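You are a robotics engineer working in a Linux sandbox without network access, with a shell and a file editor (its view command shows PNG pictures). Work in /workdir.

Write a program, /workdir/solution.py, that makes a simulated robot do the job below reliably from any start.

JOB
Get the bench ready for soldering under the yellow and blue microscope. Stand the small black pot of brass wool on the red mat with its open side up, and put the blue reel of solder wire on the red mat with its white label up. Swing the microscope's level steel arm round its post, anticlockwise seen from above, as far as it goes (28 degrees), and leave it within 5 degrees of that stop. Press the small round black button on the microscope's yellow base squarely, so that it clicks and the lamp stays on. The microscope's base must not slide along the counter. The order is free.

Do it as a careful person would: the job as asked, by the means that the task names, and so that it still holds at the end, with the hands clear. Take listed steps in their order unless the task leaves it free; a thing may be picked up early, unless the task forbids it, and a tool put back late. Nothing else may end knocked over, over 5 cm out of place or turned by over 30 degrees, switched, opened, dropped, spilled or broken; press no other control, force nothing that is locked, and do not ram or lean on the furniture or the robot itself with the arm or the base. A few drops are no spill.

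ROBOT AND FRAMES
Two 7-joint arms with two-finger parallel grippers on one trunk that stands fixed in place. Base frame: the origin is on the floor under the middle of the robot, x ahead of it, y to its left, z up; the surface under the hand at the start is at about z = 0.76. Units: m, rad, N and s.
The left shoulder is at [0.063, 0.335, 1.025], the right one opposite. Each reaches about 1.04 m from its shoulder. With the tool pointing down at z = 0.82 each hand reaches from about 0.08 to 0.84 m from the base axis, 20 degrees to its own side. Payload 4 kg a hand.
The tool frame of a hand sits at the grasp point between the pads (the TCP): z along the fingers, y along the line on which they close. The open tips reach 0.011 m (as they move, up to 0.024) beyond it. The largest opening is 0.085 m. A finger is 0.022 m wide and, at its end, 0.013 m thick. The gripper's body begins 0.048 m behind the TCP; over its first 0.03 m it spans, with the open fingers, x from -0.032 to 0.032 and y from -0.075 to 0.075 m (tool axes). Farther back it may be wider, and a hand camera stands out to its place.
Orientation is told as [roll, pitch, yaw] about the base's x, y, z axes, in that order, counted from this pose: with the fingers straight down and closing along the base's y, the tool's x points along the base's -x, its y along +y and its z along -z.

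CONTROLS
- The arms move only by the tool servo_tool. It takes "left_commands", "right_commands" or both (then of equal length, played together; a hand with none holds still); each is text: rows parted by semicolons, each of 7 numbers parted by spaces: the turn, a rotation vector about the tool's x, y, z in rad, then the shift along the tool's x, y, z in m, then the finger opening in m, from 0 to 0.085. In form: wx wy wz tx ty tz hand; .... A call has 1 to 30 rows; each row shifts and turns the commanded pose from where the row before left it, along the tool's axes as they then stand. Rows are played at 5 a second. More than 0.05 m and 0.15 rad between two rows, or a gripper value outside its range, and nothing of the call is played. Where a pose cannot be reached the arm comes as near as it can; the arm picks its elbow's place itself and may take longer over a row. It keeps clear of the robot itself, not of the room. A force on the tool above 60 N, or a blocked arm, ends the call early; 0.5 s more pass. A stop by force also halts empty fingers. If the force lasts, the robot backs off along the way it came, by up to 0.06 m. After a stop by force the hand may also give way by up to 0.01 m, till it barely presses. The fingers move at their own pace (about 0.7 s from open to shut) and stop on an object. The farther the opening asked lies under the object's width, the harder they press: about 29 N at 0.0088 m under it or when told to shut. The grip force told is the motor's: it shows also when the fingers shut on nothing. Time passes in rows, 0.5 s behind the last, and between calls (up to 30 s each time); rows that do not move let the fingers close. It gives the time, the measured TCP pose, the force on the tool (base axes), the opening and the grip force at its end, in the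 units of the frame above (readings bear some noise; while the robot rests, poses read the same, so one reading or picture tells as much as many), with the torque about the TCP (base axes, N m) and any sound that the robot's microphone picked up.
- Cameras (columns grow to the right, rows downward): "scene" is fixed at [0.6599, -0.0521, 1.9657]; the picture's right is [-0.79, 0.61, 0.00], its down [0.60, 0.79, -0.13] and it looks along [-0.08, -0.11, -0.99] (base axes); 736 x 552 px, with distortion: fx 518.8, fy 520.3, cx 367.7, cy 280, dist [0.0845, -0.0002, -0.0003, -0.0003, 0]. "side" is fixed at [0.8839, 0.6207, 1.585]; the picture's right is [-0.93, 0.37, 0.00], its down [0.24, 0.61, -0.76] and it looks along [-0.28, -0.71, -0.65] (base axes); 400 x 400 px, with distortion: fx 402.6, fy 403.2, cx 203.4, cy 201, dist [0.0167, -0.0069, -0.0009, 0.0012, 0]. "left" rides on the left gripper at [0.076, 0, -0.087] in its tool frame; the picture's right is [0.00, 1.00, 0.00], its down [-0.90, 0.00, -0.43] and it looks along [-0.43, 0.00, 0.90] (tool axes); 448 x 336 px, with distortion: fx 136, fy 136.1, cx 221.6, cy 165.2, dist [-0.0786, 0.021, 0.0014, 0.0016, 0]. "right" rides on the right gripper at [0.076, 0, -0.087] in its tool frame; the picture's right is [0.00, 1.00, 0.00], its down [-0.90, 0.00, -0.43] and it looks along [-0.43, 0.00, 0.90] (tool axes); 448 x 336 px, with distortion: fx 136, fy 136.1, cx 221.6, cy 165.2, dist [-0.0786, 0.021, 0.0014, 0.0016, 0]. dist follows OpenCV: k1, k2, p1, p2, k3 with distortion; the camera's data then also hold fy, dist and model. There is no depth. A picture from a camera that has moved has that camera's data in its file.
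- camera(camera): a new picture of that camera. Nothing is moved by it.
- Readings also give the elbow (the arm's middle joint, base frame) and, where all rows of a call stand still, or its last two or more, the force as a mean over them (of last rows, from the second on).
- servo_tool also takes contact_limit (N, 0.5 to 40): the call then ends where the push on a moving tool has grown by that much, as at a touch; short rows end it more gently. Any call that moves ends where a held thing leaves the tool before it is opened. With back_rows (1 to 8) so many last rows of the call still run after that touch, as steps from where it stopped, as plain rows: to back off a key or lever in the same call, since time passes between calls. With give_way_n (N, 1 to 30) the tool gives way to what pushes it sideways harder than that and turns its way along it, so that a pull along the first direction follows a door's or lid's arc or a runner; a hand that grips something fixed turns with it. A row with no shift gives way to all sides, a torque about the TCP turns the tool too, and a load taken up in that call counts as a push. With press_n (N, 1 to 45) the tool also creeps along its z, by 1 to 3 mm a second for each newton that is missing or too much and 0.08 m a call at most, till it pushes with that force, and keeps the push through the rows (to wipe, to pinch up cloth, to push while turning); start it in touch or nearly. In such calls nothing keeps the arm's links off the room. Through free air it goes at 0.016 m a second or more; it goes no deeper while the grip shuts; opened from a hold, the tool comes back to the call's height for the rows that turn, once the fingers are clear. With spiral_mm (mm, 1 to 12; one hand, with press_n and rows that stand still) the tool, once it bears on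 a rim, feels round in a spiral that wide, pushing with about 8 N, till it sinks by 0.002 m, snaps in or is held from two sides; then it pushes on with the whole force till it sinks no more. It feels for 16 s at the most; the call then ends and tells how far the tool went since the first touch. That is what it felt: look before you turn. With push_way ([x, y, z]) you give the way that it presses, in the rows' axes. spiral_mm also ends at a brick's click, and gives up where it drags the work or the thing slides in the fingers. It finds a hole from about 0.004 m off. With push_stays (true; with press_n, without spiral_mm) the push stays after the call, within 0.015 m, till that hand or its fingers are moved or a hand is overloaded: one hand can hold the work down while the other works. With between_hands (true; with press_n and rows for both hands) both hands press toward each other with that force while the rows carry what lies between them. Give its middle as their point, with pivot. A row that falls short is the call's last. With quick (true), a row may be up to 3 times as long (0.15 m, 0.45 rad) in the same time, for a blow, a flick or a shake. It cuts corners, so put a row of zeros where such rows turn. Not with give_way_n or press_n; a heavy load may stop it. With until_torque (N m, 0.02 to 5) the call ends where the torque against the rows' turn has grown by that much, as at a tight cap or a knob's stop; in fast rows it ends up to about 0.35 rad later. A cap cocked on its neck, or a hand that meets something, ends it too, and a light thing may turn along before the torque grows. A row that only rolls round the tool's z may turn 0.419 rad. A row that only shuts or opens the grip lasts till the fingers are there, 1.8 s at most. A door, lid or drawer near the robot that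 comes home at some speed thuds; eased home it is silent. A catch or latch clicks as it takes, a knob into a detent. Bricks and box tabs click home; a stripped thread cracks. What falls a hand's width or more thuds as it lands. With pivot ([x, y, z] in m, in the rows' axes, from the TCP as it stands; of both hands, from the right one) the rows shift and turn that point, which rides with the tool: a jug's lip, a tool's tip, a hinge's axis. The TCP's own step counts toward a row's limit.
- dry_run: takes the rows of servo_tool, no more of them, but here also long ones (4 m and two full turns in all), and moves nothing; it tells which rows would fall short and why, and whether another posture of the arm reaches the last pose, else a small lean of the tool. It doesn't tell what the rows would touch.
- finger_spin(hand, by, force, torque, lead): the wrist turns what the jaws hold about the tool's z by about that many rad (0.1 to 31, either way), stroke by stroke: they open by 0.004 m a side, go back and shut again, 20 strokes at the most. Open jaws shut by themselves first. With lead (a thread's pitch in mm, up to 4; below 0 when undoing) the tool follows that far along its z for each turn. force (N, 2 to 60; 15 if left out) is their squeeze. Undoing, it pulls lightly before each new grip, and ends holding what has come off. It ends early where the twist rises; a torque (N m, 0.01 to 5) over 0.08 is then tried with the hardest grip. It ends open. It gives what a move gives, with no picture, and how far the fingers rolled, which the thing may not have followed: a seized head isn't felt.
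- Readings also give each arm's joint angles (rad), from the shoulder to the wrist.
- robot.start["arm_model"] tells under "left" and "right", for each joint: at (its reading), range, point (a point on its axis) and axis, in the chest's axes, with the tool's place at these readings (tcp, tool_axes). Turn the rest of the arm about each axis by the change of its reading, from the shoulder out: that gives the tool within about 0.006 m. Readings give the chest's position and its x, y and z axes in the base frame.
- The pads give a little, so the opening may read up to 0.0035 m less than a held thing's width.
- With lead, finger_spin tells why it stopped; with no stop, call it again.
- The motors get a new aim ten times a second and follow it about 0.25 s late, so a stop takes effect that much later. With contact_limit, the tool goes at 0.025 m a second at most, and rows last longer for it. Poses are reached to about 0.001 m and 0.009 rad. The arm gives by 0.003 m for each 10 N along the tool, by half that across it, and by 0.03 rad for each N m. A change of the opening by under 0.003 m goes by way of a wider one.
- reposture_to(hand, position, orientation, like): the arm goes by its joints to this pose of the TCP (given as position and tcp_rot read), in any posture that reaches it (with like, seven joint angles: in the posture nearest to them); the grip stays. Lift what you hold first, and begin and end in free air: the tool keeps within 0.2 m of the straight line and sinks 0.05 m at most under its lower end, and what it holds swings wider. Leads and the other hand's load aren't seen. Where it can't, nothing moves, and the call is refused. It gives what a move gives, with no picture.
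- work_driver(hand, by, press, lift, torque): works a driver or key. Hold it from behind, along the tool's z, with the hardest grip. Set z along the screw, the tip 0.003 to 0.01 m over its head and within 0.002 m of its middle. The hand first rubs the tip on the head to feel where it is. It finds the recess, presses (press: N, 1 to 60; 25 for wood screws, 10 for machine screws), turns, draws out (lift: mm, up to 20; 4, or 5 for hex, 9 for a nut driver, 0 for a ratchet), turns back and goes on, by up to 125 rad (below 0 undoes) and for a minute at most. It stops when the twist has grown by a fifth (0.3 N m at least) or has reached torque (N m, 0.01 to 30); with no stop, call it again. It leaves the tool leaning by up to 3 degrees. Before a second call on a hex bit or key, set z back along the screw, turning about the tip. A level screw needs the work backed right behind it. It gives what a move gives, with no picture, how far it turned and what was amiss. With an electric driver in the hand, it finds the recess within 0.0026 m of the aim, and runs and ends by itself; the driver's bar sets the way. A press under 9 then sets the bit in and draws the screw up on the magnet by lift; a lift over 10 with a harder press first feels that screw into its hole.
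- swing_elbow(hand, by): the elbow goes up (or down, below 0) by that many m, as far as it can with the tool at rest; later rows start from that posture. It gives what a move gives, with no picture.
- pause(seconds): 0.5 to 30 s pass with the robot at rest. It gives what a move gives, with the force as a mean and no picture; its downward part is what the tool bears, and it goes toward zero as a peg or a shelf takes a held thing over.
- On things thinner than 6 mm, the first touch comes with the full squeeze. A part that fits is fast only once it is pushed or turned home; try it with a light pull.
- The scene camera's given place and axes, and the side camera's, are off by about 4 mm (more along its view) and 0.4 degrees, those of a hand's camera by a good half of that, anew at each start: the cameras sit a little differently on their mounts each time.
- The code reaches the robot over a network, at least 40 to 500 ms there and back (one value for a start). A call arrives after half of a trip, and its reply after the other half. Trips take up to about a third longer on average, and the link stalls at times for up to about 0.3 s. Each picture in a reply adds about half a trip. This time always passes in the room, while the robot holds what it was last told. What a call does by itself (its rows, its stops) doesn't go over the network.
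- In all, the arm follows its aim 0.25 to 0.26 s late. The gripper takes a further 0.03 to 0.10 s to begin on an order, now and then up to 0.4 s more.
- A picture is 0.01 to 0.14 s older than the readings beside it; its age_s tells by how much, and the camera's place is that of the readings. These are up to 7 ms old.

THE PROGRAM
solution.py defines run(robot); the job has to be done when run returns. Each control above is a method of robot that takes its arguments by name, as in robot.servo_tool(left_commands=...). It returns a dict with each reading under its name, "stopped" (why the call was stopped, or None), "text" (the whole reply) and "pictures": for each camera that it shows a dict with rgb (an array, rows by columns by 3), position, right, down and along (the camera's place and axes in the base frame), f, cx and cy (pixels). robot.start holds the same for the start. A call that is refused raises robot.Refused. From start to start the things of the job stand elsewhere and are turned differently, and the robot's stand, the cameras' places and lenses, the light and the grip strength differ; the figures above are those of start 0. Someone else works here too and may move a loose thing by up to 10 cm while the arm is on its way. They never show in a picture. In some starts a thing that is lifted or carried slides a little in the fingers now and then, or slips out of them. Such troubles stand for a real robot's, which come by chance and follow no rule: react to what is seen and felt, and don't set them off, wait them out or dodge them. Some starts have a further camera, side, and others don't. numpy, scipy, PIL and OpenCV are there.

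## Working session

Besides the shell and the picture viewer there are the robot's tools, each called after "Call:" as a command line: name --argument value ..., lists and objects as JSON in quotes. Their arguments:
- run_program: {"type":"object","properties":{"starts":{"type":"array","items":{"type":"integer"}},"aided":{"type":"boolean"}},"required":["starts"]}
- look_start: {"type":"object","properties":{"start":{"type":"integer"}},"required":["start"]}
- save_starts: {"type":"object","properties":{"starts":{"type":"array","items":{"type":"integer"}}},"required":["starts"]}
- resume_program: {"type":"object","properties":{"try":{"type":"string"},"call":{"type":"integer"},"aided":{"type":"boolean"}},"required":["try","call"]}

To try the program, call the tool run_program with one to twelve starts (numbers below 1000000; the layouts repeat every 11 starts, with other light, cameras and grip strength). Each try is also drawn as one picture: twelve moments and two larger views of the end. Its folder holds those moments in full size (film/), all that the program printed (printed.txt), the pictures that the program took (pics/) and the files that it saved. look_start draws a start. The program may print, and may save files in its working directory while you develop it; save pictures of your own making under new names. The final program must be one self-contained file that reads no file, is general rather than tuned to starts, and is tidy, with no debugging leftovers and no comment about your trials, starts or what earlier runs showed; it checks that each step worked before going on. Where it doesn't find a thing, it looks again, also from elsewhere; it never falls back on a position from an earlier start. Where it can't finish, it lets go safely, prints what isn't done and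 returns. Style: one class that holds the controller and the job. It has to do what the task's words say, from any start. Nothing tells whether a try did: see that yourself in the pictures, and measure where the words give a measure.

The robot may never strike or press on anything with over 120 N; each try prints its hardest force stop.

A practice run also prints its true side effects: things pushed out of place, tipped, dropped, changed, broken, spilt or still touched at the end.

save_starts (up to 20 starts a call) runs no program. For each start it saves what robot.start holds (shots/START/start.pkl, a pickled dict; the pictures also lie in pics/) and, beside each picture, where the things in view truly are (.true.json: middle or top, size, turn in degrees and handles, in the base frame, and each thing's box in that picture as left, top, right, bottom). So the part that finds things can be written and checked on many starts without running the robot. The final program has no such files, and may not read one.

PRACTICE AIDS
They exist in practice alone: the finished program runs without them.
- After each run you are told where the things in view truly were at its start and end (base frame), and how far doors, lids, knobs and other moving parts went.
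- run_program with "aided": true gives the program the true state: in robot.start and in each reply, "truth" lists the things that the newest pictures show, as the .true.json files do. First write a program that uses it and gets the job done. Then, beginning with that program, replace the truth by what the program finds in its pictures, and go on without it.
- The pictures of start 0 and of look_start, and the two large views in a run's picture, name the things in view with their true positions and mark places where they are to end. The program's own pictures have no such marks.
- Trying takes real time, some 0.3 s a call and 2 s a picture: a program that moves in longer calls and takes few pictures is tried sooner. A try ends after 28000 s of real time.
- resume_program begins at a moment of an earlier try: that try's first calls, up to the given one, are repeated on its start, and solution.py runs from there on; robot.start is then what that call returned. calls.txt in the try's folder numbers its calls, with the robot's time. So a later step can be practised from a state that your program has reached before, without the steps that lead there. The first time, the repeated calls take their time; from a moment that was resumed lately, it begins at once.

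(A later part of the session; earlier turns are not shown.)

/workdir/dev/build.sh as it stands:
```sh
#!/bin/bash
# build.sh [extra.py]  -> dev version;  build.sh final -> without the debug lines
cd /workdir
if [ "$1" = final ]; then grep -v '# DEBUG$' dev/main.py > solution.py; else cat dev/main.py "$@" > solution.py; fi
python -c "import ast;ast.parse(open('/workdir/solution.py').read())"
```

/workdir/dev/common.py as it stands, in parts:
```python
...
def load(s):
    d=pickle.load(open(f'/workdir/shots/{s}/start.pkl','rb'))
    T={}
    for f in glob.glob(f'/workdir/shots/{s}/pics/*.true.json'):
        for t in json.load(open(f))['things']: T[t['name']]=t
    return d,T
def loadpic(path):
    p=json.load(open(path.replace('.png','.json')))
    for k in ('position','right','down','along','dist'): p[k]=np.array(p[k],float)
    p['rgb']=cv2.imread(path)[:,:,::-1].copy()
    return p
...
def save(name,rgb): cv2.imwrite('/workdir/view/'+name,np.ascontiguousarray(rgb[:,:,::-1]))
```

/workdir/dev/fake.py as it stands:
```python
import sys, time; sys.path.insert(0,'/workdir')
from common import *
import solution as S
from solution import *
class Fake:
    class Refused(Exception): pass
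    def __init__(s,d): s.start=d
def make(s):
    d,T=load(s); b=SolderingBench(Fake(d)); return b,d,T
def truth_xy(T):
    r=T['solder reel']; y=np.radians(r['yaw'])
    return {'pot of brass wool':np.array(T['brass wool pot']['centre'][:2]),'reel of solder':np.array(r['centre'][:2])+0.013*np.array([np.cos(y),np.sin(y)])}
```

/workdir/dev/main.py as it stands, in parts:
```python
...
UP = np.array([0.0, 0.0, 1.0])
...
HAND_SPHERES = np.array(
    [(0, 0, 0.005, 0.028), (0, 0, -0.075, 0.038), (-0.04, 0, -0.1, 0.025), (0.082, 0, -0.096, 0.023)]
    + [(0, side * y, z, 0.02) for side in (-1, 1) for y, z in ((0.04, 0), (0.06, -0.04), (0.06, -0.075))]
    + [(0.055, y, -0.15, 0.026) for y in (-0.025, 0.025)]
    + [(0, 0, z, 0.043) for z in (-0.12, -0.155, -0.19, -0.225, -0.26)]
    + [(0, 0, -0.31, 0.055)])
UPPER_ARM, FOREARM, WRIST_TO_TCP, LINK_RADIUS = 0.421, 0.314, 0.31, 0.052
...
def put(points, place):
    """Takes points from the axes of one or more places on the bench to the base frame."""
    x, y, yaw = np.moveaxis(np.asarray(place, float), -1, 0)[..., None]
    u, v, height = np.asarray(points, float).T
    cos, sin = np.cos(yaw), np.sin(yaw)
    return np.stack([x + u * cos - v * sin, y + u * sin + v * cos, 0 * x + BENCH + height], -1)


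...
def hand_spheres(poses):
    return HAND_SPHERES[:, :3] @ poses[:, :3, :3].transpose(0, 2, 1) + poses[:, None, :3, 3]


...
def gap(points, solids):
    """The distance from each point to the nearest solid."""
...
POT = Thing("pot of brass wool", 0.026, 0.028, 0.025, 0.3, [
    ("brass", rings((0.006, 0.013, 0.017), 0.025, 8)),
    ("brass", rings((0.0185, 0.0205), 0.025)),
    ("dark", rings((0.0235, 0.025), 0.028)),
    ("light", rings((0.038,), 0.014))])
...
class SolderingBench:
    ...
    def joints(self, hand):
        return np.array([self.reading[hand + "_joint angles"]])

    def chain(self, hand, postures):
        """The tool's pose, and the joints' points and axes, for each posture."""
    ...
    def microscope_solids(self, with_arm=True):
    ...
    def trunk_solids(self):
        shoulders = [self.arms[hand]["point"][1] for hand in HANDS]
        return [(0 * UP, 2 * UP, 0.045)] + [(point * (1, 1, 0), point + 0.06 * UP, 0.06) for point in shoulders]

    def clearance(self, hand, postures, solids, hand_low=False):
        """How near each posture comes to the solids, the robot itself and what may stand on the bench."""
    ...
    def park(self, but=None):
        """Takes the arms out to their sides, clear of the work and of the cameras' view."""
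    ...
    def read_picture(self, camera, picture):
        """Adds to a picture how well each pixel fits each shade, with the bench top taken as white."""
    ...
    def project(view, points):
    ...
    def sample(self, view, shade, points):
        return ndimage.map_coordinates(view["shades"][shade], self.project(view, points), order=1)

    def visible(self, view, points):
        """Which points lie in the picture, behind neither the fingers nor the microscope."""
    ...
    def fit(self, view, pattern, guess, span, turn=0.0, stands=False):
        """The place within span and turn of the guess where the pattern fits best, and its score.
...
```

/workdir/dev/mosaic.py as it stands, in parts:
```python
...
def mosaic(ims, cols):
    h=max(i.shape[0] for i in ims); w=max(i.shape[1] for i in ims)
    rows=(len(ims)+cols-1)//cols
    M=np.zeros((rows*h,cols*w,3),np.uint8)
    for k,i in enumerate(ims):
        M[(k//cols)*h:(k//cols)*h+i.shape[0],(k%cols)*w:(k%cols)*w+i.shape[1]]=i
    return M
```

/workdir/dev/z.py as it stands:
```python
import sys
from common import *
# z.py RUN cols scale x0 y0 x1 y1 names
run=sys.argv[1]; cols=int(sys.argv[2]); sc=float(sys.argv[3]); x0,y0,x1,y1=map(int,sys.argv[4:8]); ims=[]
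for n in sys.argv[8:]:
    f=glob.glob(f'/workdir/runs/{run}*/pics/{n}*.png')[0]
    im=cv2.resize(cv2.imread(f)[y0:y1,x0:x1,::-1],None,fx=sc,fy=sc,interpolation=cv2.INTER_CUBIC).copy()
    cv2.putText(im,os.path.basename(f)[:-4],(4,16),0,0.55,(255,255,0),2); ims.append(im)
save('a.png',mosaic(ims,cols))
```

Call:
run_program --starts '[1,2,3,4]' --aided true

```text
start 1: the program ran to its end; ended at 514 s after 215 calls; force stops 0; side effects: none; picture: runs/011_start1/film.png
truly, at the start (base frame, m): brass wool pot middle [0.473, -0.351, 0.774], turned -78.0 degrees; red silicone mat middle [0.887, 0.014, 0.764], turned 90.0 degrees; solder reel middle [0.319, -0.378, 0.771], turned -39.0 degrees; microscope arm middle [0.724, -0.223, 1.021], turned to 0.0 degrees (shut 0.0, open 28.0); microscope lamp key middle [0.59, -0.225, 0.783], slid to -0.0 (shut 0.0, open 0.002); microscope stand middle [0.65, -0.285, 0.93], turned 90.0 degrees; white parts tray middle [0.535, 0.04, 0.766], turned 90.0 degrees; blue precision screwdriver middle [0.565, -0.075, 0.763], turned 178.0 degrees; gold precision screwdriver middle [0.565, -0.097, 0.763], turned -180.0 degrees; stock bottle cap middle [0.52, -0.535, 0.894], turned 90.0 degrees; holder's sprung jaw middle [0.635, 0.039, 0.776], slid to 0.0027 (shut 0.0, open 0.036); navy donor board middle [0.635, 0.011, 0.769], turned 90.0 degrees; green precision screwdriver middle [0.565, -0.119, 0.763], turned -178.0 degrees; focus knob middle [0.84, -0.171, 1.022], turned to -0.0 degrees (shut 0.0, open 300.0); board holder middle [0.635, 0.03, 0.769], turned 90.0 degrees; green scrap tray middle [0.535, 0.15, 0.766], turned 90.0 degrees
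truly, at the end (base frame, m): brass wool pot middle [0.83, -0.068, 0.779], turned -8.0 degrees; red silicone mat middle [0.887, 0.014, 0.764], turned 90.0 degrees; solder reel middle [0.9, -0.073, 0.776], turned 168.0 degrees; microscope arm middle [0.674, -0.182, 1.021], turned to 23.7 degrees (shut 0.0, open 28.0); microscope stand middle [0.65, -0.285, 0.93], turned 90.0 degrees; stock bottle cap middle [0.52, -0.535, 0.894], turned 90.0 degrees; alcohol stock bottle middle [0.52, -0.535, 0.829], turned 90.0 degrees; screen warmer plug middle [0.53, 0.595, 0.801], turned 90.0 degrees
truly, parts that move: microscope arm turns from 0 (shut) to 28 (open) degrees: 0 at the start, 0 to 28 on the way, 23.7 at the end; microscope lamp key slides from 0 (shut) to 2 (open) mm: -0 at the start, -0 to 1.2 on the way, -0 at the end; holder's sprung jaw slides from 0 (shut) to 36 (open) mm: 2.7 at the start, 2.7 to 2.7 on the way, 2.7 at the end; focus knob turns from 0 (shut) to 300 (open) degrees: -0 at the start, -0 to -0 on the way, -0 at the end; brass wool slides from 0 (shut) to 11 (open) mm: -0 at the start, -0 to -0 on the way, -0 at the end; meter dial turns from 0 (shut) to 90 (open) degrees: 0 at the start, 0 to 0 on the way, 0 at the end; microscope head slides from 0 (shut) to 40 (open) mm: -0 at the start, -0 to -0 on the way, -0 at the end; steel tweezers arm turns from 0 (shut) to 6 (open) degrees: 0 at the start, 0 to 0 on the way, 0 at the end
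6] 183.9
    score reel of solder right 0.81 [ 0.3265 -0.3842] 203.1
    label -38 0.501
  from above [ 0.32653376 -0.38420314] turn by 0
    score pot of brass wool scene 0.56 [ 0.4743 -0.3475] 213.8
    score reel of solder scene 0.86 [ 0.3287 -0.3826] 213.8
plans reel of solder right [ 0.3287 -0.3826] [0.2854 0.2454] [(2.76, -90, 25, 7), (2.79, -100, 25, 7), (2.82, -105, 25, 7), (3.01, -110, 25, 7), (3.27, -115, 25, 7)]
    score reel of solder right 0.86 [ 0.3292 -0.3836] 235.4
    label -38 0.498
  from above [ 0.32918203 -0.38362121] turn by 91
  top grip 0.0472 34.9
  turned None
    score reel of solder right 0.83 [ 0.3258 -0.3831] 253.7
    label 52 0.535
    score pot of brass wool scene 0.55 [ 0.4743 -0.3476] 266.5
    score reel of solder scene 0.87 [ 0.329  -0.3802] 266.5
plans reel of solder right [ 0.329  -0.3802] [0.2854 0.2454] [(1.77, -90, 25, 7), (1.81, -100, 25, 7), (1.85, -105, 25, 7), (2.01, -110, 25, 7), (2.25, -115, 25, 7)]
    score reel of solder right 0.77 [ 0.3314 -0.3856] 306.1
    label 53 0.432
  seen reel of solder [ 0.3313998  -0.38561696] [ 0.329      -0.38015298 -1.57069103]
    score reel of solder right 0.92 [ 0.3308 -0.3845] 314.0
    label 53 0.574
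  low [ 0.33081634 -0.38445619]
  grip 0.0472 44.3
  carried None 0.0472 [0.8821, -0.0727, 0.8035]
  down True [0.882, -0.0731, 0.7884] [-0.1, 0.9, -0.2]
    score reel of solder right 0.72 [ 0.888  -0.0673] 360.2
    label 168 0.282
  left at [ 0.8880278  -0.06734648]
    score pot of brass wool scene 0.57 [ 0.4744 -0.3474] 395.0
    score reel of solder scene 0.79 [ 0.893 -0.068] 395.0
Done: putting the reel on the mat.
    score reel of solder scene 0.79 [ 0.893 -0.068] 395.0
    score pot of brass wool scene 0.57 [ 0.4744 -0.3475] 395.0
plans pot of brass wool right [ 0.4744 -0.3475] [0.2274 0.2494] [(2.21, -55, 15, 7), (2.32, -50, 15, 7), (2.7, -70, 15, 7)]
    score pot of brass wool right 0.63 [ 0.4749 -0.35  ] 425.3
  seen pot of brass wool [ 0.47487103 -0.35004047] [ 0.47436876 -0.34747752 -0.95993109]
    score pot of brass wool right 0.84 [ 0.4739 -0.3495] 433.1
  low [ 0.47387103 -0.34949668]
  grip 0.0505 43.5
  carried None 0.0505 [0.8227, -0.0704, 0.8048]
  down True [0.8226, -0.0694, 0.7896] [0.1, -0.5, 1.2]
    score pot of brass wool right 0.47 [ 0.8292 -0.0645] 476.9
  left at [ 0.82923248 -0.06454731]
    score reel of solder scene 0.82 [ 0.893 -0.068] 512.8
    score pot of brass wool scene 0.47 [ 0.8353 -0.066 ] 512.8
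Done: putting the pot on the mat.

start 2: the program ran to its end; ended at 354 s after 171 calls; force stops 0; side effects: none; picture: runs/011_start2/film.png
truly, at the start (base frame, m): brass wool pot middle [0.408, -0.343, 0.774], turned -179.0 degrees; red silicone mat middle [0.887, 0.064, 0.764], turned 90.0 degrees; solder reel middle [0.383, 0.091, 0.771], turned -172.0 degrees; microscope arm middle [0.724, -0.173, 1.021], turned to 0.0 degrees (shut 0.0, open 28.0); microscope lamp key middle [0.59, -0.175, 0.783], slid to -0.0 (shut 0.0, open 0.002); microscope stand middle [0.65, -0.235, 0.93], turned 90.0 degrees; stock bottle cap middle [0.52, -0.485, 0.894], turned 90.0 degrees; brass wool middle [0.408, -0.343, 0.779], slid to -0.0 (shut 0.0, open 0.011); alcohol stock bottle middle [0.52, -0.485, 0.829], turned 90.0 degrees; white parts tray middle [0.535, 0.09, 0.766], turned 90.0 degrees; glass wash dish middle [0.519, -0.39, 0.775], turned 90.0 degrees
truly, at the end (base frame, m): brass wool pot middle [0.408, -0.343, 0.774], turned -179.0 degrees; red silicone mat middle [0.887, 0.064, 0.764], turned 90.0 degrees; solder reel middle [0.899, -0.033, 0.776], turned 170.0 degrees; microscope arm middle [0.674, -0.132, 1.021], turned to 23.7 degrees (shut 0.0, open 28.0); microscope lamp key middle [0.59, -0.175, 0.783], slid to -0.0 (shut 0.0, open 0.002); microscope stand middle [0.65, -0.235, 0.93], turned 90.0 degrees; white parts tray middle [0.535, 0.09, 0.766], turned 90.0 degrees; green scrap tray middle [0.535, 0.2, 0.766], turned 90.0 degrees; blue precision screwdriver middle [0.565, -0.025, 0.763], turned 178.0 degrees; gold precision screwdriver middle [0.565, -0.047, 0.763], turned -180.0 degrees; holder's sprung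 jaw middle [0.635, 0.089, 0.776], slid to 0.0027 (shut 0.0, open 0.036); green precision screwdriver middle [0.565, -0.069, 0.763], turned -178.0 degrees; navy donor board middle [0.635, 0.061, 0.769], turned 90.0 degrees; board holder middle [0.635, 0.08, 0.769], turned 90.0 degrees
truly, parts that move: microscope arm turns from 0 (shut) to 28 (open) degrees: 0 at the start, 0 to 28 on the way, 23.7 at the end; microscope lamp key slides from 0 (shut) to 2 (open) mm: -0 at the start, -0 to 1.2 on the way, -0 at the end; brass wool slides from 0 (shut) to 11 (open) mm: -0 at the start, -0 to -0 on the way, -0 at the end; meter dial turns from 0 (shut) to 90 (open) degrees: 0 at the start, 0 to 0 on the way, 0 at the end; focus knob turns from 0 (shut) to 300 (open) degrees: -0 at the start, -0 to -0 on the way, -0 at the end; microscope head slides from 0 (shut) to 40 (open) mm: -0 at the start, -0 to -0 on the way, -0 at the end; holder's sprung jaw slides from 0 (shut) to 36 (open) mm: 2.7 at the start, 2.7 to 2.7 on the way, 2.7 at the end; iron heat dial turns from 0 (shut) to 200 (open) degrees: 0 at the start, 0 to 0 on the way, 0 at the end
cope [ 0.6062 -0.2605 -0.0062] [ 5.985e-01 -2.720e-01  2.000e-04] 38.02544828829175
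button [ 0.59   -0.1725  0.    ] 0.8652378833633634
pressed click, click [0.5897, -0.1729, 0.8069] [0.7, -0.6, 1.1]
lamp True 1.2750642
Done: switching the lamp on.
  swing 27.7 2.4
  arm angle 62.43075331447047 144.7
  arm angle 61.984216191425354 149.8
  arm angle 61.98366329049782 155.0
short 4.068559203361387
Done: swinging the microscope's arm.
    score pot of brass wool scene 0.7 [ 0.4085 -0.3444] 155.0
    score reel of solder scene 0.89 [0.3685 0.0857] 155.0
    score reel of solder right 0.82 [0.3705 0.0917] 175.4
    label -172 0.518
  from above [0.3705197  0.09172984] turn by 0
    score pot of brass wool scene 0.7 [ 0.4084 -0.3444] 189.2
    score reel of solder scene 0.89 [0.3685 0.0857] 189.2
plans reel of solder right [0.3685 0.0857] [0.2815 0.242 ] [(2.46, -15, 20, 7), (2.64, 100, 20, 7), (2.66, 95, 20, 7), (3.1, 85, 20, 7)]
    score reel of solder right 0.79 [0.3713 0.0894] 209.6
    label -171 0.588
  from above [0.37129582 0.08940707] turn by -60
  top grip 0.0475 18.5
  turned None
    score reel of solder right 0.84 [0.3703 0.0887] 224.1
    label 129 0.594
    score pot of brass wool scene 0.7 [ 0.4084 -0.3443] 238.9
    score reel of solder scene 0.93 [0.3687 0.087 ] 238.9
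plans reel of solder right [0.3687 0.087 ] [0.2815 0.242 ] [(1.46, -15, 20, 7)]
plans reel of solder right [0.3687 0.087 ] [0.2815 0.25  ] [(1.57, -10, 25, 7)]
plans reel of solder right [0.3687 0.087 ] [0.2895 0.242 ] [(1.46, -15, 20, 7)]
    score reel of solder right 0.84 [0.3705 0.0888] 277.4
    label 130 0.56
  seen reel of solder [0.37054476 0.08882109] [ 0.3686966   0.087      -0.26179939]
    score reel of solder right 0.9 [0.371  0.0888] 283.9
    label 129 0.55
  low [0.37099415 0.08882109]
  grip 0.0475 22.4
  no grip None
    score reel of solder right 0.85 [0.3711 0.0938] 293.1
    label 133 0.526
  seen reel of solder [0.37107534 0.09382109] [ 0.37054476  0.08882109 -0.26179939]
    score reel of solder right 0.89 [0.3717 0.0936] 299.7
    label 133 0.565
  low [0.37170388 0.09364895]
  grip 0.0474 22.7
  carried None 0.047 [0.8798, -0.0317, 0.802]
  down True [0.8804, -0.0328, 0.7883] [-0.7, 0.7, 0.2]
    score reel of solder right 0.49 [ 0.8864 -0.0315] 337.7
    label 171 0.458
  left at [ 0.88638481 -0.03154863]
NOT done: putting the reel on the mat: the right arm has no free way aside.
NOT done: putting the pot on the mat: the right arm has no free way aside.

start 3: the program ran to its end; ended at 486 s after 221 calls; force stops 0; side effects: none; picture: runs/011_start3/film.png
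truly, at the start (base frame, m): brass wool pot middle [0.351, -0.118, 0.774], turned -11.0 degrees; red silicone mat middle [0.937, 0.114, 0.764], turned 90.0 degrees; solder reel middle [0.468, -0.192, 0.771], turned 98.0 degrees; microscope arm middle [0.774, -0.123, 1.021], turned to 0.0 degrees (shut 0.0, open 28.0); microscope lamp key middle [0.64, -0.125, 0.783], slid to -0.0 (shut 0.0, open 0.002); microscope stand middle [0.7, -0.185, 0.93], turned 90.0 degrees; stock bottle cap middle [0.57, -0.435, 0.894], turned 90.0 degrees; brass wool middle [0.351, -0.118, 0.779], slid to -0.0 (shut 0.0, open 0.011); alcohol stock bottle middle [0.57, -0.435, 0.829], turned 90.0 degrees
truly, at the end (base frame, m): brass wool pot middle [0.876, 0.026, 0.779], turned 64.0 degrees; red silicone mat middle [0.937, 0.114, 0.764], turned 90.0 degrees; solder reel middle [0.946, 0.019, 0.776], turned 172.0 degrees; microscope arm middle [0.724, -0.082, 1.021], turned to 23.7 degrees (shut 0.0, open 28.0); microscope lamp key middle [0.64, -0.125, 0.783], slid to -0.0 (shut 0.0, open 0.002); microscope stand middle [0.7, -0.185, 0.93], turned 90.0 degrees; stock bottle cap middle [0.57, -0.435, 0.894], turned 90.0 degrees
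truly, parts that move: microscope arm turns from 0 (shut) to 28 (open) degrees: 0 at the start, 0 to 28 on the way, 23.7 at the end; microscope lamp key slides from 0 (shut) to 2 (open) mm: -0 at the start, -0 to 1.2 on the way, -0 at the end; brass wool slides from 0 (shut) to 11 (open) mm: -0 at the start, -0 to -0 on the way, -0 at the end; meter dial turns from 0 (shut) to 90 (open) degrees: 0 at the start, 0 to 0 on the way, 0 at the end; focus knob turns from 0 (shut) to 300 (open) degrees: -0 at the start, -0 to -0 on the way, -0 at the end; holder's sprung jaw slides from 0 (shut) to 36 (open) mm: 2.7 at the start, 2.7 to 2.7 on the way, 2.7 at the end; microscope head slides from 0 (shut) to 40 (open) mm: -0 at the start, -0 to -0 on the way, -0 at the end; steel tweezers arm turns from 0 (shut) to 6 (open) degrees: 0 at the start, 0 to 0 on the way, 0 at the end
554 -0.122 ] 181.3
    score reel of solder scene 0.72 [ 0.4703 -0.1823] 181.3
    score reel of solder right 0.85 [ 0.4684 -0.1773] 200.8
    label 98 0.589
  from above [ 0.46841331 -0.17731097] turn by 0
    score pot of brass wool scene 0.64 [ 0.3554 -0.1219] 211.5
    score reel of solder scene 0.72 [ 0.4702 -0.1823] 211.5
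plans reel of solder right [ 0.4702 -0.1823] [0.2822 0.2436] [(2.62, 75, 20, 7), (2.87, 80, 20, 7), (3.15, 60, 20, 7)]
    score reel of solder right 0.82 [ 0.4682 -0.1821] 233.4
    label 98 0.523
  from above [ 0.46824176 -0.18213674] turn by 120
  top grip 0.0472 17.5
  turned None
    score reel of solder right 0.82 [ 0.4692 -0.1841] 251.8
    label -143 0.582
    score pot of brass wool scene 0.63 [ 0.3554 -0.122 ] 263.3
    score reel of solder scene 0.75 [ 0.4721 -0.1888] 263.3
plans reel of solder right [ 0.4721 -0.1888] [0.2822 0.2436] [(1.58, 70, 25, 7), (1.8, 65, 25, 7), (2.09, 80, 25, 7)]
    score reel of solder right 0.79 [ 0.4701 -0.1832] 295.4
    label -142 0.375
  seen reel of solder [ 0.47007307 -0.18322991] [ 0.47207307 -0.18878506  1.22173048]
    score reel of solder right 0.96 [ 0.4699 -0.1833] 302.4
    label -142 0.258
  low [ 0.46991837 -0.18331091]
  grip 0.0477 21.6
  carried None 0.0477 [0.928, 0.0183, 0.8016]
  down True [0.9287, 0.0183, 0.7887] [1.0, 0.1, 0.5]
    score reel of solder right 0.58 [0.9367 0.021 ] 341.1
    label 173 0.395
  left at [0.93670255 0.02096217]
    score pot of brass wool scene 0.64 [ 0.3554 -0.122 ] 374.1
    score reel of solder scene 0.44 [0.936  0.0182] 374.1
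Done: putting the reel on the mat.
    score reel of solder scene 0.44 [0.9361 0.0182] 374.1
    score pot of brass wool scene 0.64 [ 0.3554 -0.1219] 374.1
plans pot of brass wool right [ 0.3554 -0.1219] [0.2242 0.2476] [(1.17, -45, 30, 7), (1.23, 100, 30, 7), (1.28, -55, 30, 7), (1.38, -60, 30, 7), (1.5, -65, 30, 7)]
    score pot of brass wool right 0.66 [ 0.3525 -0.1206] 409.9
  seen pot of brass wool [ 0.35246611 -0.12064219] [ 0.35542868 -0.12194475 -0.78530065]
    score pot of brass wool right 0.84 [ 0.3518 -0.1199] 416.9
  low [ 0.35181303 -0.11987383]
  grip 0.051 22.0
  carried None 0.051 [0.8721, 0.0239, 0.8057]
  down True [0.8721, 0.024, 0.7905] [0.7, 1.2, 1.3]
    score pot of brass wool right 0.47 [0.8789 0.0266] 458.0
  left at [0.87891459 0.02660655]
    score reel of solder scene 0.48 [0.9358 0.0182] 485.9
    score pot of brass wool scene 0.31 [0.88   0.0233] 485.9
Done: putting the pot on the mat.

start 4: the program ran to its end; ended at 446 s after 222 calls; force stops 0; side effects: none; picture: runs/011_start4/film.png
truly, at the start (base frame, m): brass wool pot middle [0.419, -0.213, 0.774], turned 132.0 degrees; red silicone mat middle [0.887, 0.164, 0.764], turned 90.0 degrees; solder reel middle [0.425, 0.029, 0.771], turned 30.0 degrees; microscope arm middle [0.723, -0.073, 1.021], turned to 0.0 degrees (shut 0.0, open 28.0); microscope lamp key middle [0.59, -0.075, 0.783], slid to -0.0 (shut 0.0, open 0.002); microscope stand middle [0.65, -0.135, 0.93], turned 90.0 degrees; stock bottle cap middle [0.52, -0.385, 0.894], turned 90.0 degrees; brass wool middle [0.419, -0.213, 0.779], slid to -0.0 (shut 0.0, open 0.011)
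truly, at the end (base frame, m): brass wool pot middle [0.826, 0.077, 0.779], turned -163.0 degrees; red silicone mat middle [0.887, 0.164, 0.764], turned 90.0 degrees; solder reel middle [0.895, 0.071, 0.776], turned 167.0 degrees; microscope arm middle [0.674, -0.032, 1.021], turned to 23.7 degrees (shut 0.0, open 28.0); microscope lamp key middle [0.59, -0.075, 0.783], slid to -0.0 (shut 0.0, open 0.002); microscope stand middle [0.65, -0.135, 0.93], turned 90.0 degrees; stock bottle cap middle [0.52, -0.385, 0.894], turned 90.0 degrees
truly, parts that move: microscope arm turns from 0 (shut) to 28 (open) degrees: 0 at the start, 0 to 28 on the way, 23.7 at the end; microscope lamp key slides from 0 (shut) to 2 (open) mm: -0 at the start, -0 to 1.2 on the way, -0 at the end; brass wool slides from 0 (shut) to 11 (open) mm: -0 at the start, -0 to -0 on the way, -0 at the end; meter dial turns from 0 (shut) to 90 (open) degrees: 0 at the start, 0 to 0 on the way, 0 at the end; focus knob turns from 0 (shut) to 300 (open) degrees: -0 at the start, -0 to -0 on the way, -0 at the end; microscope head slides from 0 (shut) to 40 (open) mm: -0 at the start, -0 to -0 on the way, -0 at the end; holder's sprung jaw slides from 0 (shut) to 36 (open) mm: 2.7 at the start, 2.7 to 2.7 on the way, 2.7 at the end; steel tweezers arm turns from 0 (shut) to 6 (open) degrees: 0 at the start, 0 to 0 on the way, 0 at the end
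r scene 0.84 [0.4416 0.0355] 165.3
    score reel of solder right 0.75 [0.436  0.0369] 186.7
    label 30 0.521
  from above [0.43601698 0.03690325] turn by 0
    score pot of brass wool scene 0.64 [ 0.423  -0.2115] 199.7
    score reel of solder scene 0.84 [0.4416 0.0355] 199.7
plans reel of solder right [0.4416 0.0355] [0.2799 0.2458] [(2.29, -15, 20, 7), (2.36, -25, 20, 7), (2.61, -30, 20, 7), (3.08, -45, 20, 7), (3.14, -40, 20, 7)]
    score reel of solder right 0.75 [0.4378 0.0367] 220.8
    label 31 0.666
  from above [0.43777314 0.03668679] turn by 98
  top grip 0.0474 28.2
  turned None
    score reel of solder right 0.76 [0.4381 0.0367] 237.4
    label 129 0.437
    score pot of brass wool scene 0.63 [ 0.423  -0.2114] 251.8
    score reel of solder scene 0.85 [0.4448 0.0367] 251.8
plans reel of solder right [0.4448 0.0367] [0.2799 0.2458] [(1.24, -15, 25, 7), (1.31, -10, 25, 7), (1.54, -30, 25, 7), (2.02, -40, 25, 7)]
    score reel of solder right 0.78 [0.4422 0.0351] 281.9
    label 128 0.294
  seen reel of solder [0.44220717 0.03511242] [ 0.44479749  0.03667132 -0.26093358]
    score reel of solder right 0.96 [0.4421 0.0351] 288.4
    label 128 0.34
  low [0.4421425  0.03511242]
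  grip 0.0475 27.9
  carried None 0.0475 [0.8776, 0.0703, 0.8033]
  down True [0.8774, 0.0712, 0.7892] [-0.7, 0.1, 1.6]
    score reel of solder right 0.64 [0.8858 0.0746] 323.9
    label 166 0.024
  left at [0.88580892 0.07455021]
    score pot of brass wool scene 0.65 [ 0.423  -0.2115] 349.4
    score reel of solder scene 0.63 [0.8856 0.072 ] 349.4
Done: putting the reel on the mat.
    score reel of solder scene 0.64 [0.8856 0.072 ] 349.4
    score pot of brass wool scene 0.64 [ 0.4231 -0.2115] 349.4
plans pot of brass wool right [ 0.4231 -0.2115] [0.2219 0.2478] [(1.01, -45, 20, 7), (1.02, -55, 20, 7), (1.07, -40, 20, 7), (1.14, -70, 20, 7), (1.37, -80, 20, 7)]
    score pot of brass wool right 0.61 [ 0.4201 -0.2143] 376.8
  seen pot of brass wool [ 0.42011477 -0.21434727] [ 0.42311477 -0.21146445 -0.78529286]
    score pot of brass wool right 0.81 [ 0.4201 -0.2133] 383.4
  low [ 0.42011477 -0.21334727]
  grip 0.0503 27.4
  carried None 0.0503 [0.8185, 0.0742, 0.8047]
  down True [0.8189, 0.074, 0.7912] [0.6, -0.5, 0.9]
    score pot of brass wool right 0.36 [0.8269 0.077 ] 420.3
  left at [0.82687181 0.0769771 ]
    score reel of solder scene 0.64 [0.8856 0.072 ] 446.1
    score pot of brass wool scene 0.19 [ 0.9716 -0.2567] 446.1
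Done: putting the pot on the mat.
```

```bash
cd /workdir; tail -12 runs/011_start2/calls.txt; cat > dev/x_state.py <<'E'


def run(robot):
    import pickle
    pickle.dump({k: v for k, v in robot.start.items() if k != "pictures"}, open("state.pkl", "wb"))
    print(robot.start["right_joint angles"], robot.start["left_joint angles"], robot.start["right_position"])
E
dev/build.sh dev/x_state.py
```

```text
160 327.7 s camera
161 329.1 s servo_tool
162 330.4 s servo_tool
163 331.7 s servo_tool
164 336.6 s servo_tool
165 337.7 s pause
166 337.9 s camera
167 339.0 s servo_tool
168 345.7 s servo_tool
169 349.9 s servo_tool
170 352.4 s servo_tool
171 353.5 s servo_tool
```

Call:
resume_program --try "011_start2" --call 171 --aided true

```text
start 2: the program ran to its end; ended at 354 s after 0 calls; force stops 0; side effects: none; picture: runs/012_start2/film.png
truly, at the start (base frame, m): brass wool pot middle [0.408, -0.343, 0.774], turned -179.0 degrees; red silicone mat middle [0.887, 0.064, 0.764], turned 90.0 degrees; solder reel middle [0.383, 0.091, 0.771], turned -172.0 degrees; microscope arm middle [0.724, -0.173, 1.021], turned to 0.0 degrees (shut 0.0, open 28.0); microscope lamp key middle [0.59, -0.175, 0.783], slid to -0.0 (shut 0.0, open 0.002); microscope stand middle [0.65, -0.235, 0.93], turned 90.0 degrees; stock bottle cap middle [0.52, -0.485, 0.894], turned 90.0 degrees; brass wool middle [0.408, -0.343, 0.779], slid to -0.0 (shut 0.0, open 0.011); alcohol stock bottle middle [0.52, -0.485, 0.829], turned 90.0 degrees; white parts tray middle [0.535, 0.09, 0.766], turned 90.0 degrees; glass wash dish middle [0.519, -0.39, 0.775], turned 90.0 degrees
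truly, at the end (base frame, m): brass wool pot middle [0.408, -0.343, 0.774], turned -179.0 degrees; red silicone mat middle [0.887, 0.064, 0.764], turned 90.0 degrees; solder reel middle [0.9, -0.033, 0.776], turned 169.0 degrees; microscope arm middle [0.674, -0.132, 1.021], turned to 23.7 degrees (shut 0.0, open 28.0); microscope lamp key middle [0.59, -0.175, 0.783], slid to -0.0 (shut 0.0, open 0.002); microscope stand middle [0.65, -0.235, 0.93], turned 90.0 degrees; white parts tray middle [0.535, 0.09, 0.766], turned 90.0 degrees; green scrap tray middle [0.535, 0.2, 0.766], turned 90.0 degrees; blue precision screwdriver middle [0.565, -0.025, 0.763], turned 178.0 degrees; gold precision screwdriver middle [0.565, -0.047, 0.763], turned -180.0 degrees; holder's sprung jaw middle [0.635, 0.089, 0.776], slid to 0.0027 (shut 0.0, open 0.036); green precision screwdriver middle [0.565, -0.069, 0.763], turned -178.0 degrees; navy donor board middle [0.635, 0.061, 0.769], turned 90.0 degrees; board holder middle [0.635, 0.08, 0.769], turned 90.0 degrees
truly, parts that move: microscope arm turns from 0 (shut) to 28 (open) degrees: 0 at the start, 0 to 28 on the way, 23.7 at the end; microscope lamp key slides from 0 (shut) to 2 (open) mm: -0 at the start, -0 to 1.3 on the way, -0 at the end; brass wool slides from 0 (shut) to 11 (open) mm: -0 at the start, -0 to -0 on the way, -0 at the end; meter dial turns from 0 (shut) to 90 (open) degrees: 0 at the start, 0 to 0 on the way, 0 at the end; focus knob turns from 0 (shut) to 300 (open) degrees: -0 at the start, -0 to -0 on the way, -0 at the end; microscope head slides from 0 (shut) to 40 (open) mm: -0 at the start, -0 to -0 on the way, -0 at the end; holder's sprung jaw slides from 0 (shut) to 36 (open) mm: 2.7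 at the start, 2.7 to 2.7 on the way, 2.7 at the end; iron heat dial turns from 0 (shut) to 200 (open) degrees: 0 at the start, 0 to 0 on the way, 0 at the end
[1.319, 0.756, -0.503, 1.595, -1.873, -1.778, 0.679] [-0.815, 0.138, 0.031, 1.185, -0.07, 1.759, 0.833] [0.3091, 0.1, 1.0205]
```

```bash
cd /workdir; dev/build.sh; sed -n 128,146p runs/011_start2/calls.txt | tr '\n' ';'; cd dev; cat > t_park.py <<'E'
from fake import *
b,d,T=make(2); st=pickle.load(open('/workdir/runs/012_start2/state.pkl','rb')); b.reading=st
b.base=np.array([0.5985,-0.272,0]); b.arm_angle=np.radians(62)
q=b.joints('right'); print(b.arms['right']['range'])
tool,pts,_=b.chain('right',q); print(pts[0,[1,3,5]], b.clearance('right',q,b.microscope_solids()))
sp=hand_spheres(tool); print('trunk',(gap(sp,b.trunk_solids())-HAND_SPHERES[:,3]).min())
share=np.linspace(0,1,9)[:,None]; sh,el,wr=pts[0,[1,3,5]]
print('fore',gap(el+share*(wr-el),b.trunk_solids()[:1])-LINK_RADIUS); print('upper',gap(el+share*(sh-el),b.trunk_solids()[:1])-LINK_RADIUS)
b.repose=lambda hand,route:(print('route',np.round(route,2)),True)[1]; b.move=lambda *a,**k:None
b.parked={'left'}
for i in range(3):
    t=time.time()
    try: b.park()
    except RuntimeError as e: print(e)
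    print(time.time()-t); b.parked={'left'}
E
python t_park.py; python z.py 011_start2 4 3 150 110 300 250 $(ls ../runs/011_start2/pics | grep right.png | tail -8 | cut -c1-3)
```

```text
128 268.7 s reposture_to;129 269.6 s servo_tool;130 271.7 s servo_tool;131 274.1 s servo_tool;132 276.2 s servo_tool;133 277.4 s pause;134 277.6 s camera;135 279.7 s servo_tool;136 282.8 s servo_tool;137 283.9 s pause;138 284.1 s camera;139 285.8 s servo_tool;140 288.1 s servo_tool;141 289.7 s servo_tool;142 292.0 s servo_tool;143 293.1 s pause;144 293.3 s camera;145 295.4 s servo_tool;146 298.5 s servo_tool;[[-3.05433 -2.19911 -3.05433  0.03491 -3.05433 -2.04204 -3.05433]
 [ 3.05433  2.19911  3.05433  2.53073  3.05433  2.04204  3.05433]]
[[ 0.06543604 -0.33136091  1.025     ]
 [ 0.13746853 -0.0541626   1.33322261]
 [ 0.03350786  0.17192397  1.14114158]] [0.00613356]
trunk 0.06421993448818075
fore [0.0507538  0.03013985 0.01450332 0.00613356 0.0068035  0.01635296
 0.03283725 0.05400207 0.07815887]
upper [0.0507538  0.05917542 0.07479551 0.09587301 0.12082943 0.14848459
 0.17802558 0.20890655 0.24076016]
the right arm has no free way aside
4.915086984634399
the right arm has no free way aside
4.3639562129974365
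the right arm has no free way aside
4.642678260803223
```

View /workdir/view/a.png

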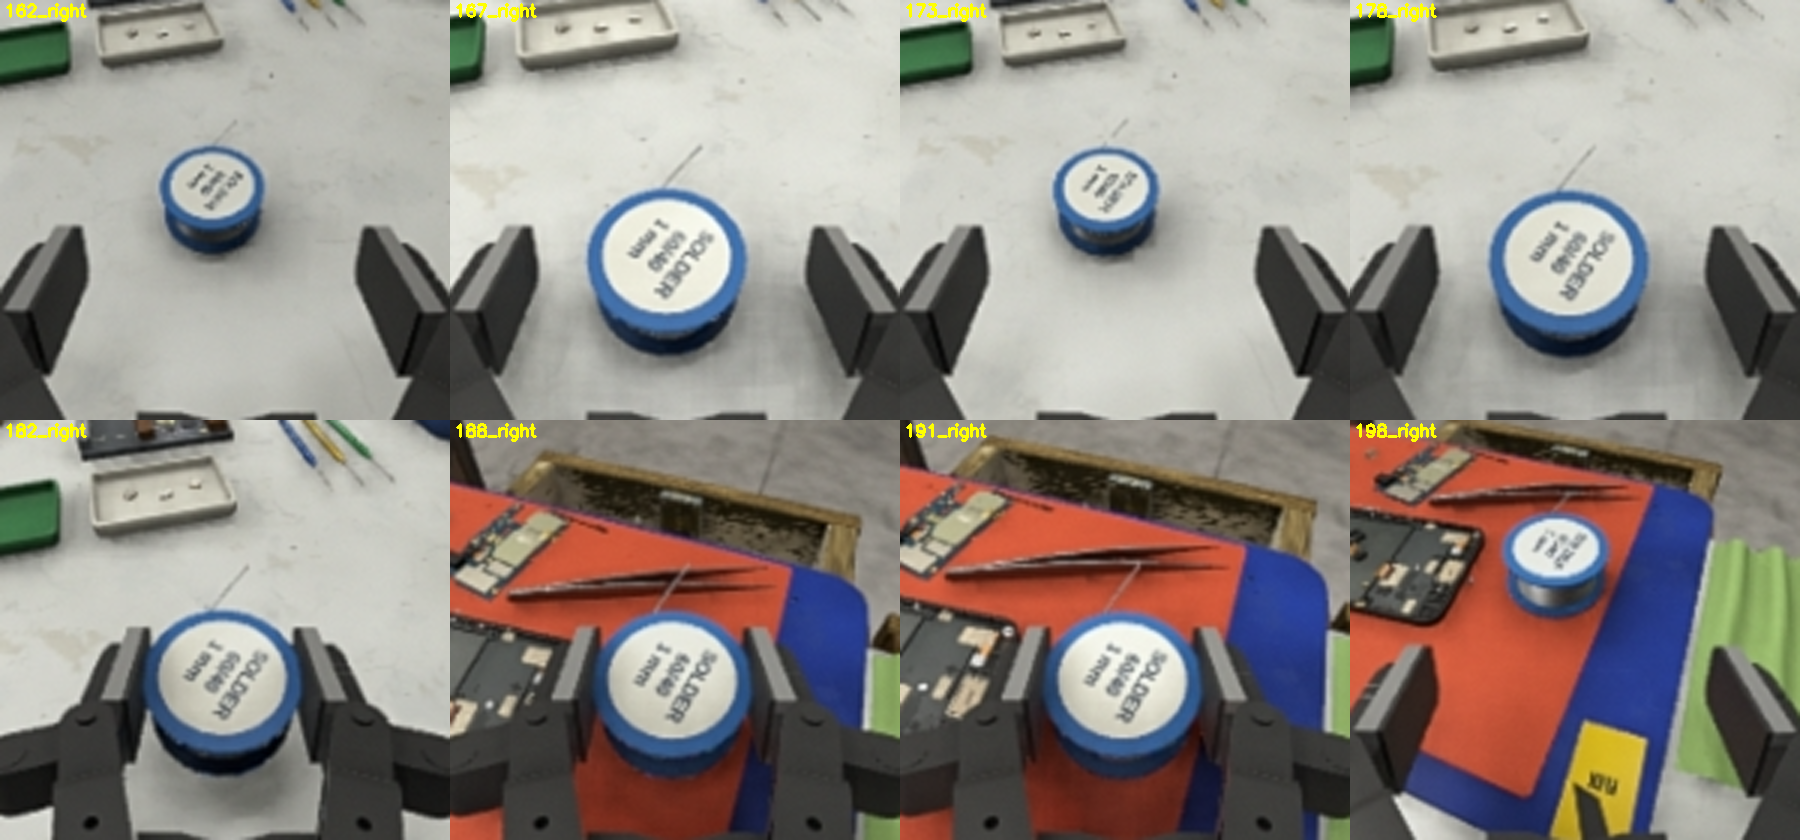

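```bash
cd /workdir/dev; cat > t_pot.py <<'E'
from fake import *
ims=[]
for run,s,pos in (('011_start1',1,(0.83,-0.068)),('011_start3',3,(0.876,0.026)),('011_start4',4,(0.826,0.077))):
    b,d,T=make(s); b.base=np.array([*(np.array(T['microscope stand']['centre'][:2])-(0.05,0.035)),0]); b.arm_angle=np.radians(62); b.mat[:]=True
    for cam in ('right','scene'):
        f=sorted(glob.glob(f'/workdir/runs/{run}/pics/*_{cam}.png'))[-1]; p=loadpic(f); v=b.read_picture(cam,p)
        pl,sc=b.fit(v,POT.pattern,(*pos,0),0.02,stands=True)
        print(run,cam,round(sc,2),[round(float(b.sample(v,sh,put(pts,pl)+0.005*UP).mean()),2) for sh,pts in POT.pattern], b.visible(v,put([0.03*UP],pl)))
        m=project(p,(*pl[:2],0.79)); r=36 if cam=='right' else 24; k=300/(2*r)
        M=np.array([[k,0,150-k*m[0]],[0,k,150-k*m[1]]])
        ims+=[cv2.warpAffine(p['rgb'],M,(300,300),flags=cv2.INTER_CUBIC),cv2.warpAffine((np.stack([v['shades'][k] for k in ('brass','light','dark')],-1)*255).astype(np.uint8),M,(300,300))]
save('a.png',mosaic(ims,4))
E
python t_pot.py
```

```text
011_start1 right 0.47 [0.97, 0.85, 0.82, 0.7] [ True]
011_start1 scene 0.47 [0.86, 0.98, 0.6, 0.94] [ True]
011_start3 right 0.47 [0.99, 0.86, 0.79, 0.7] [ True]
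011_start3 scene 0.31 [0.9, 0.93, 0.38, 0.97] [ True]
011_start4 right 0.36 [0.83, 0.78, 0.76, 0.73] [ True]
011_start4 scene 0.25 [0.86, 0.93, 0.48, 0.65] [ True]
```

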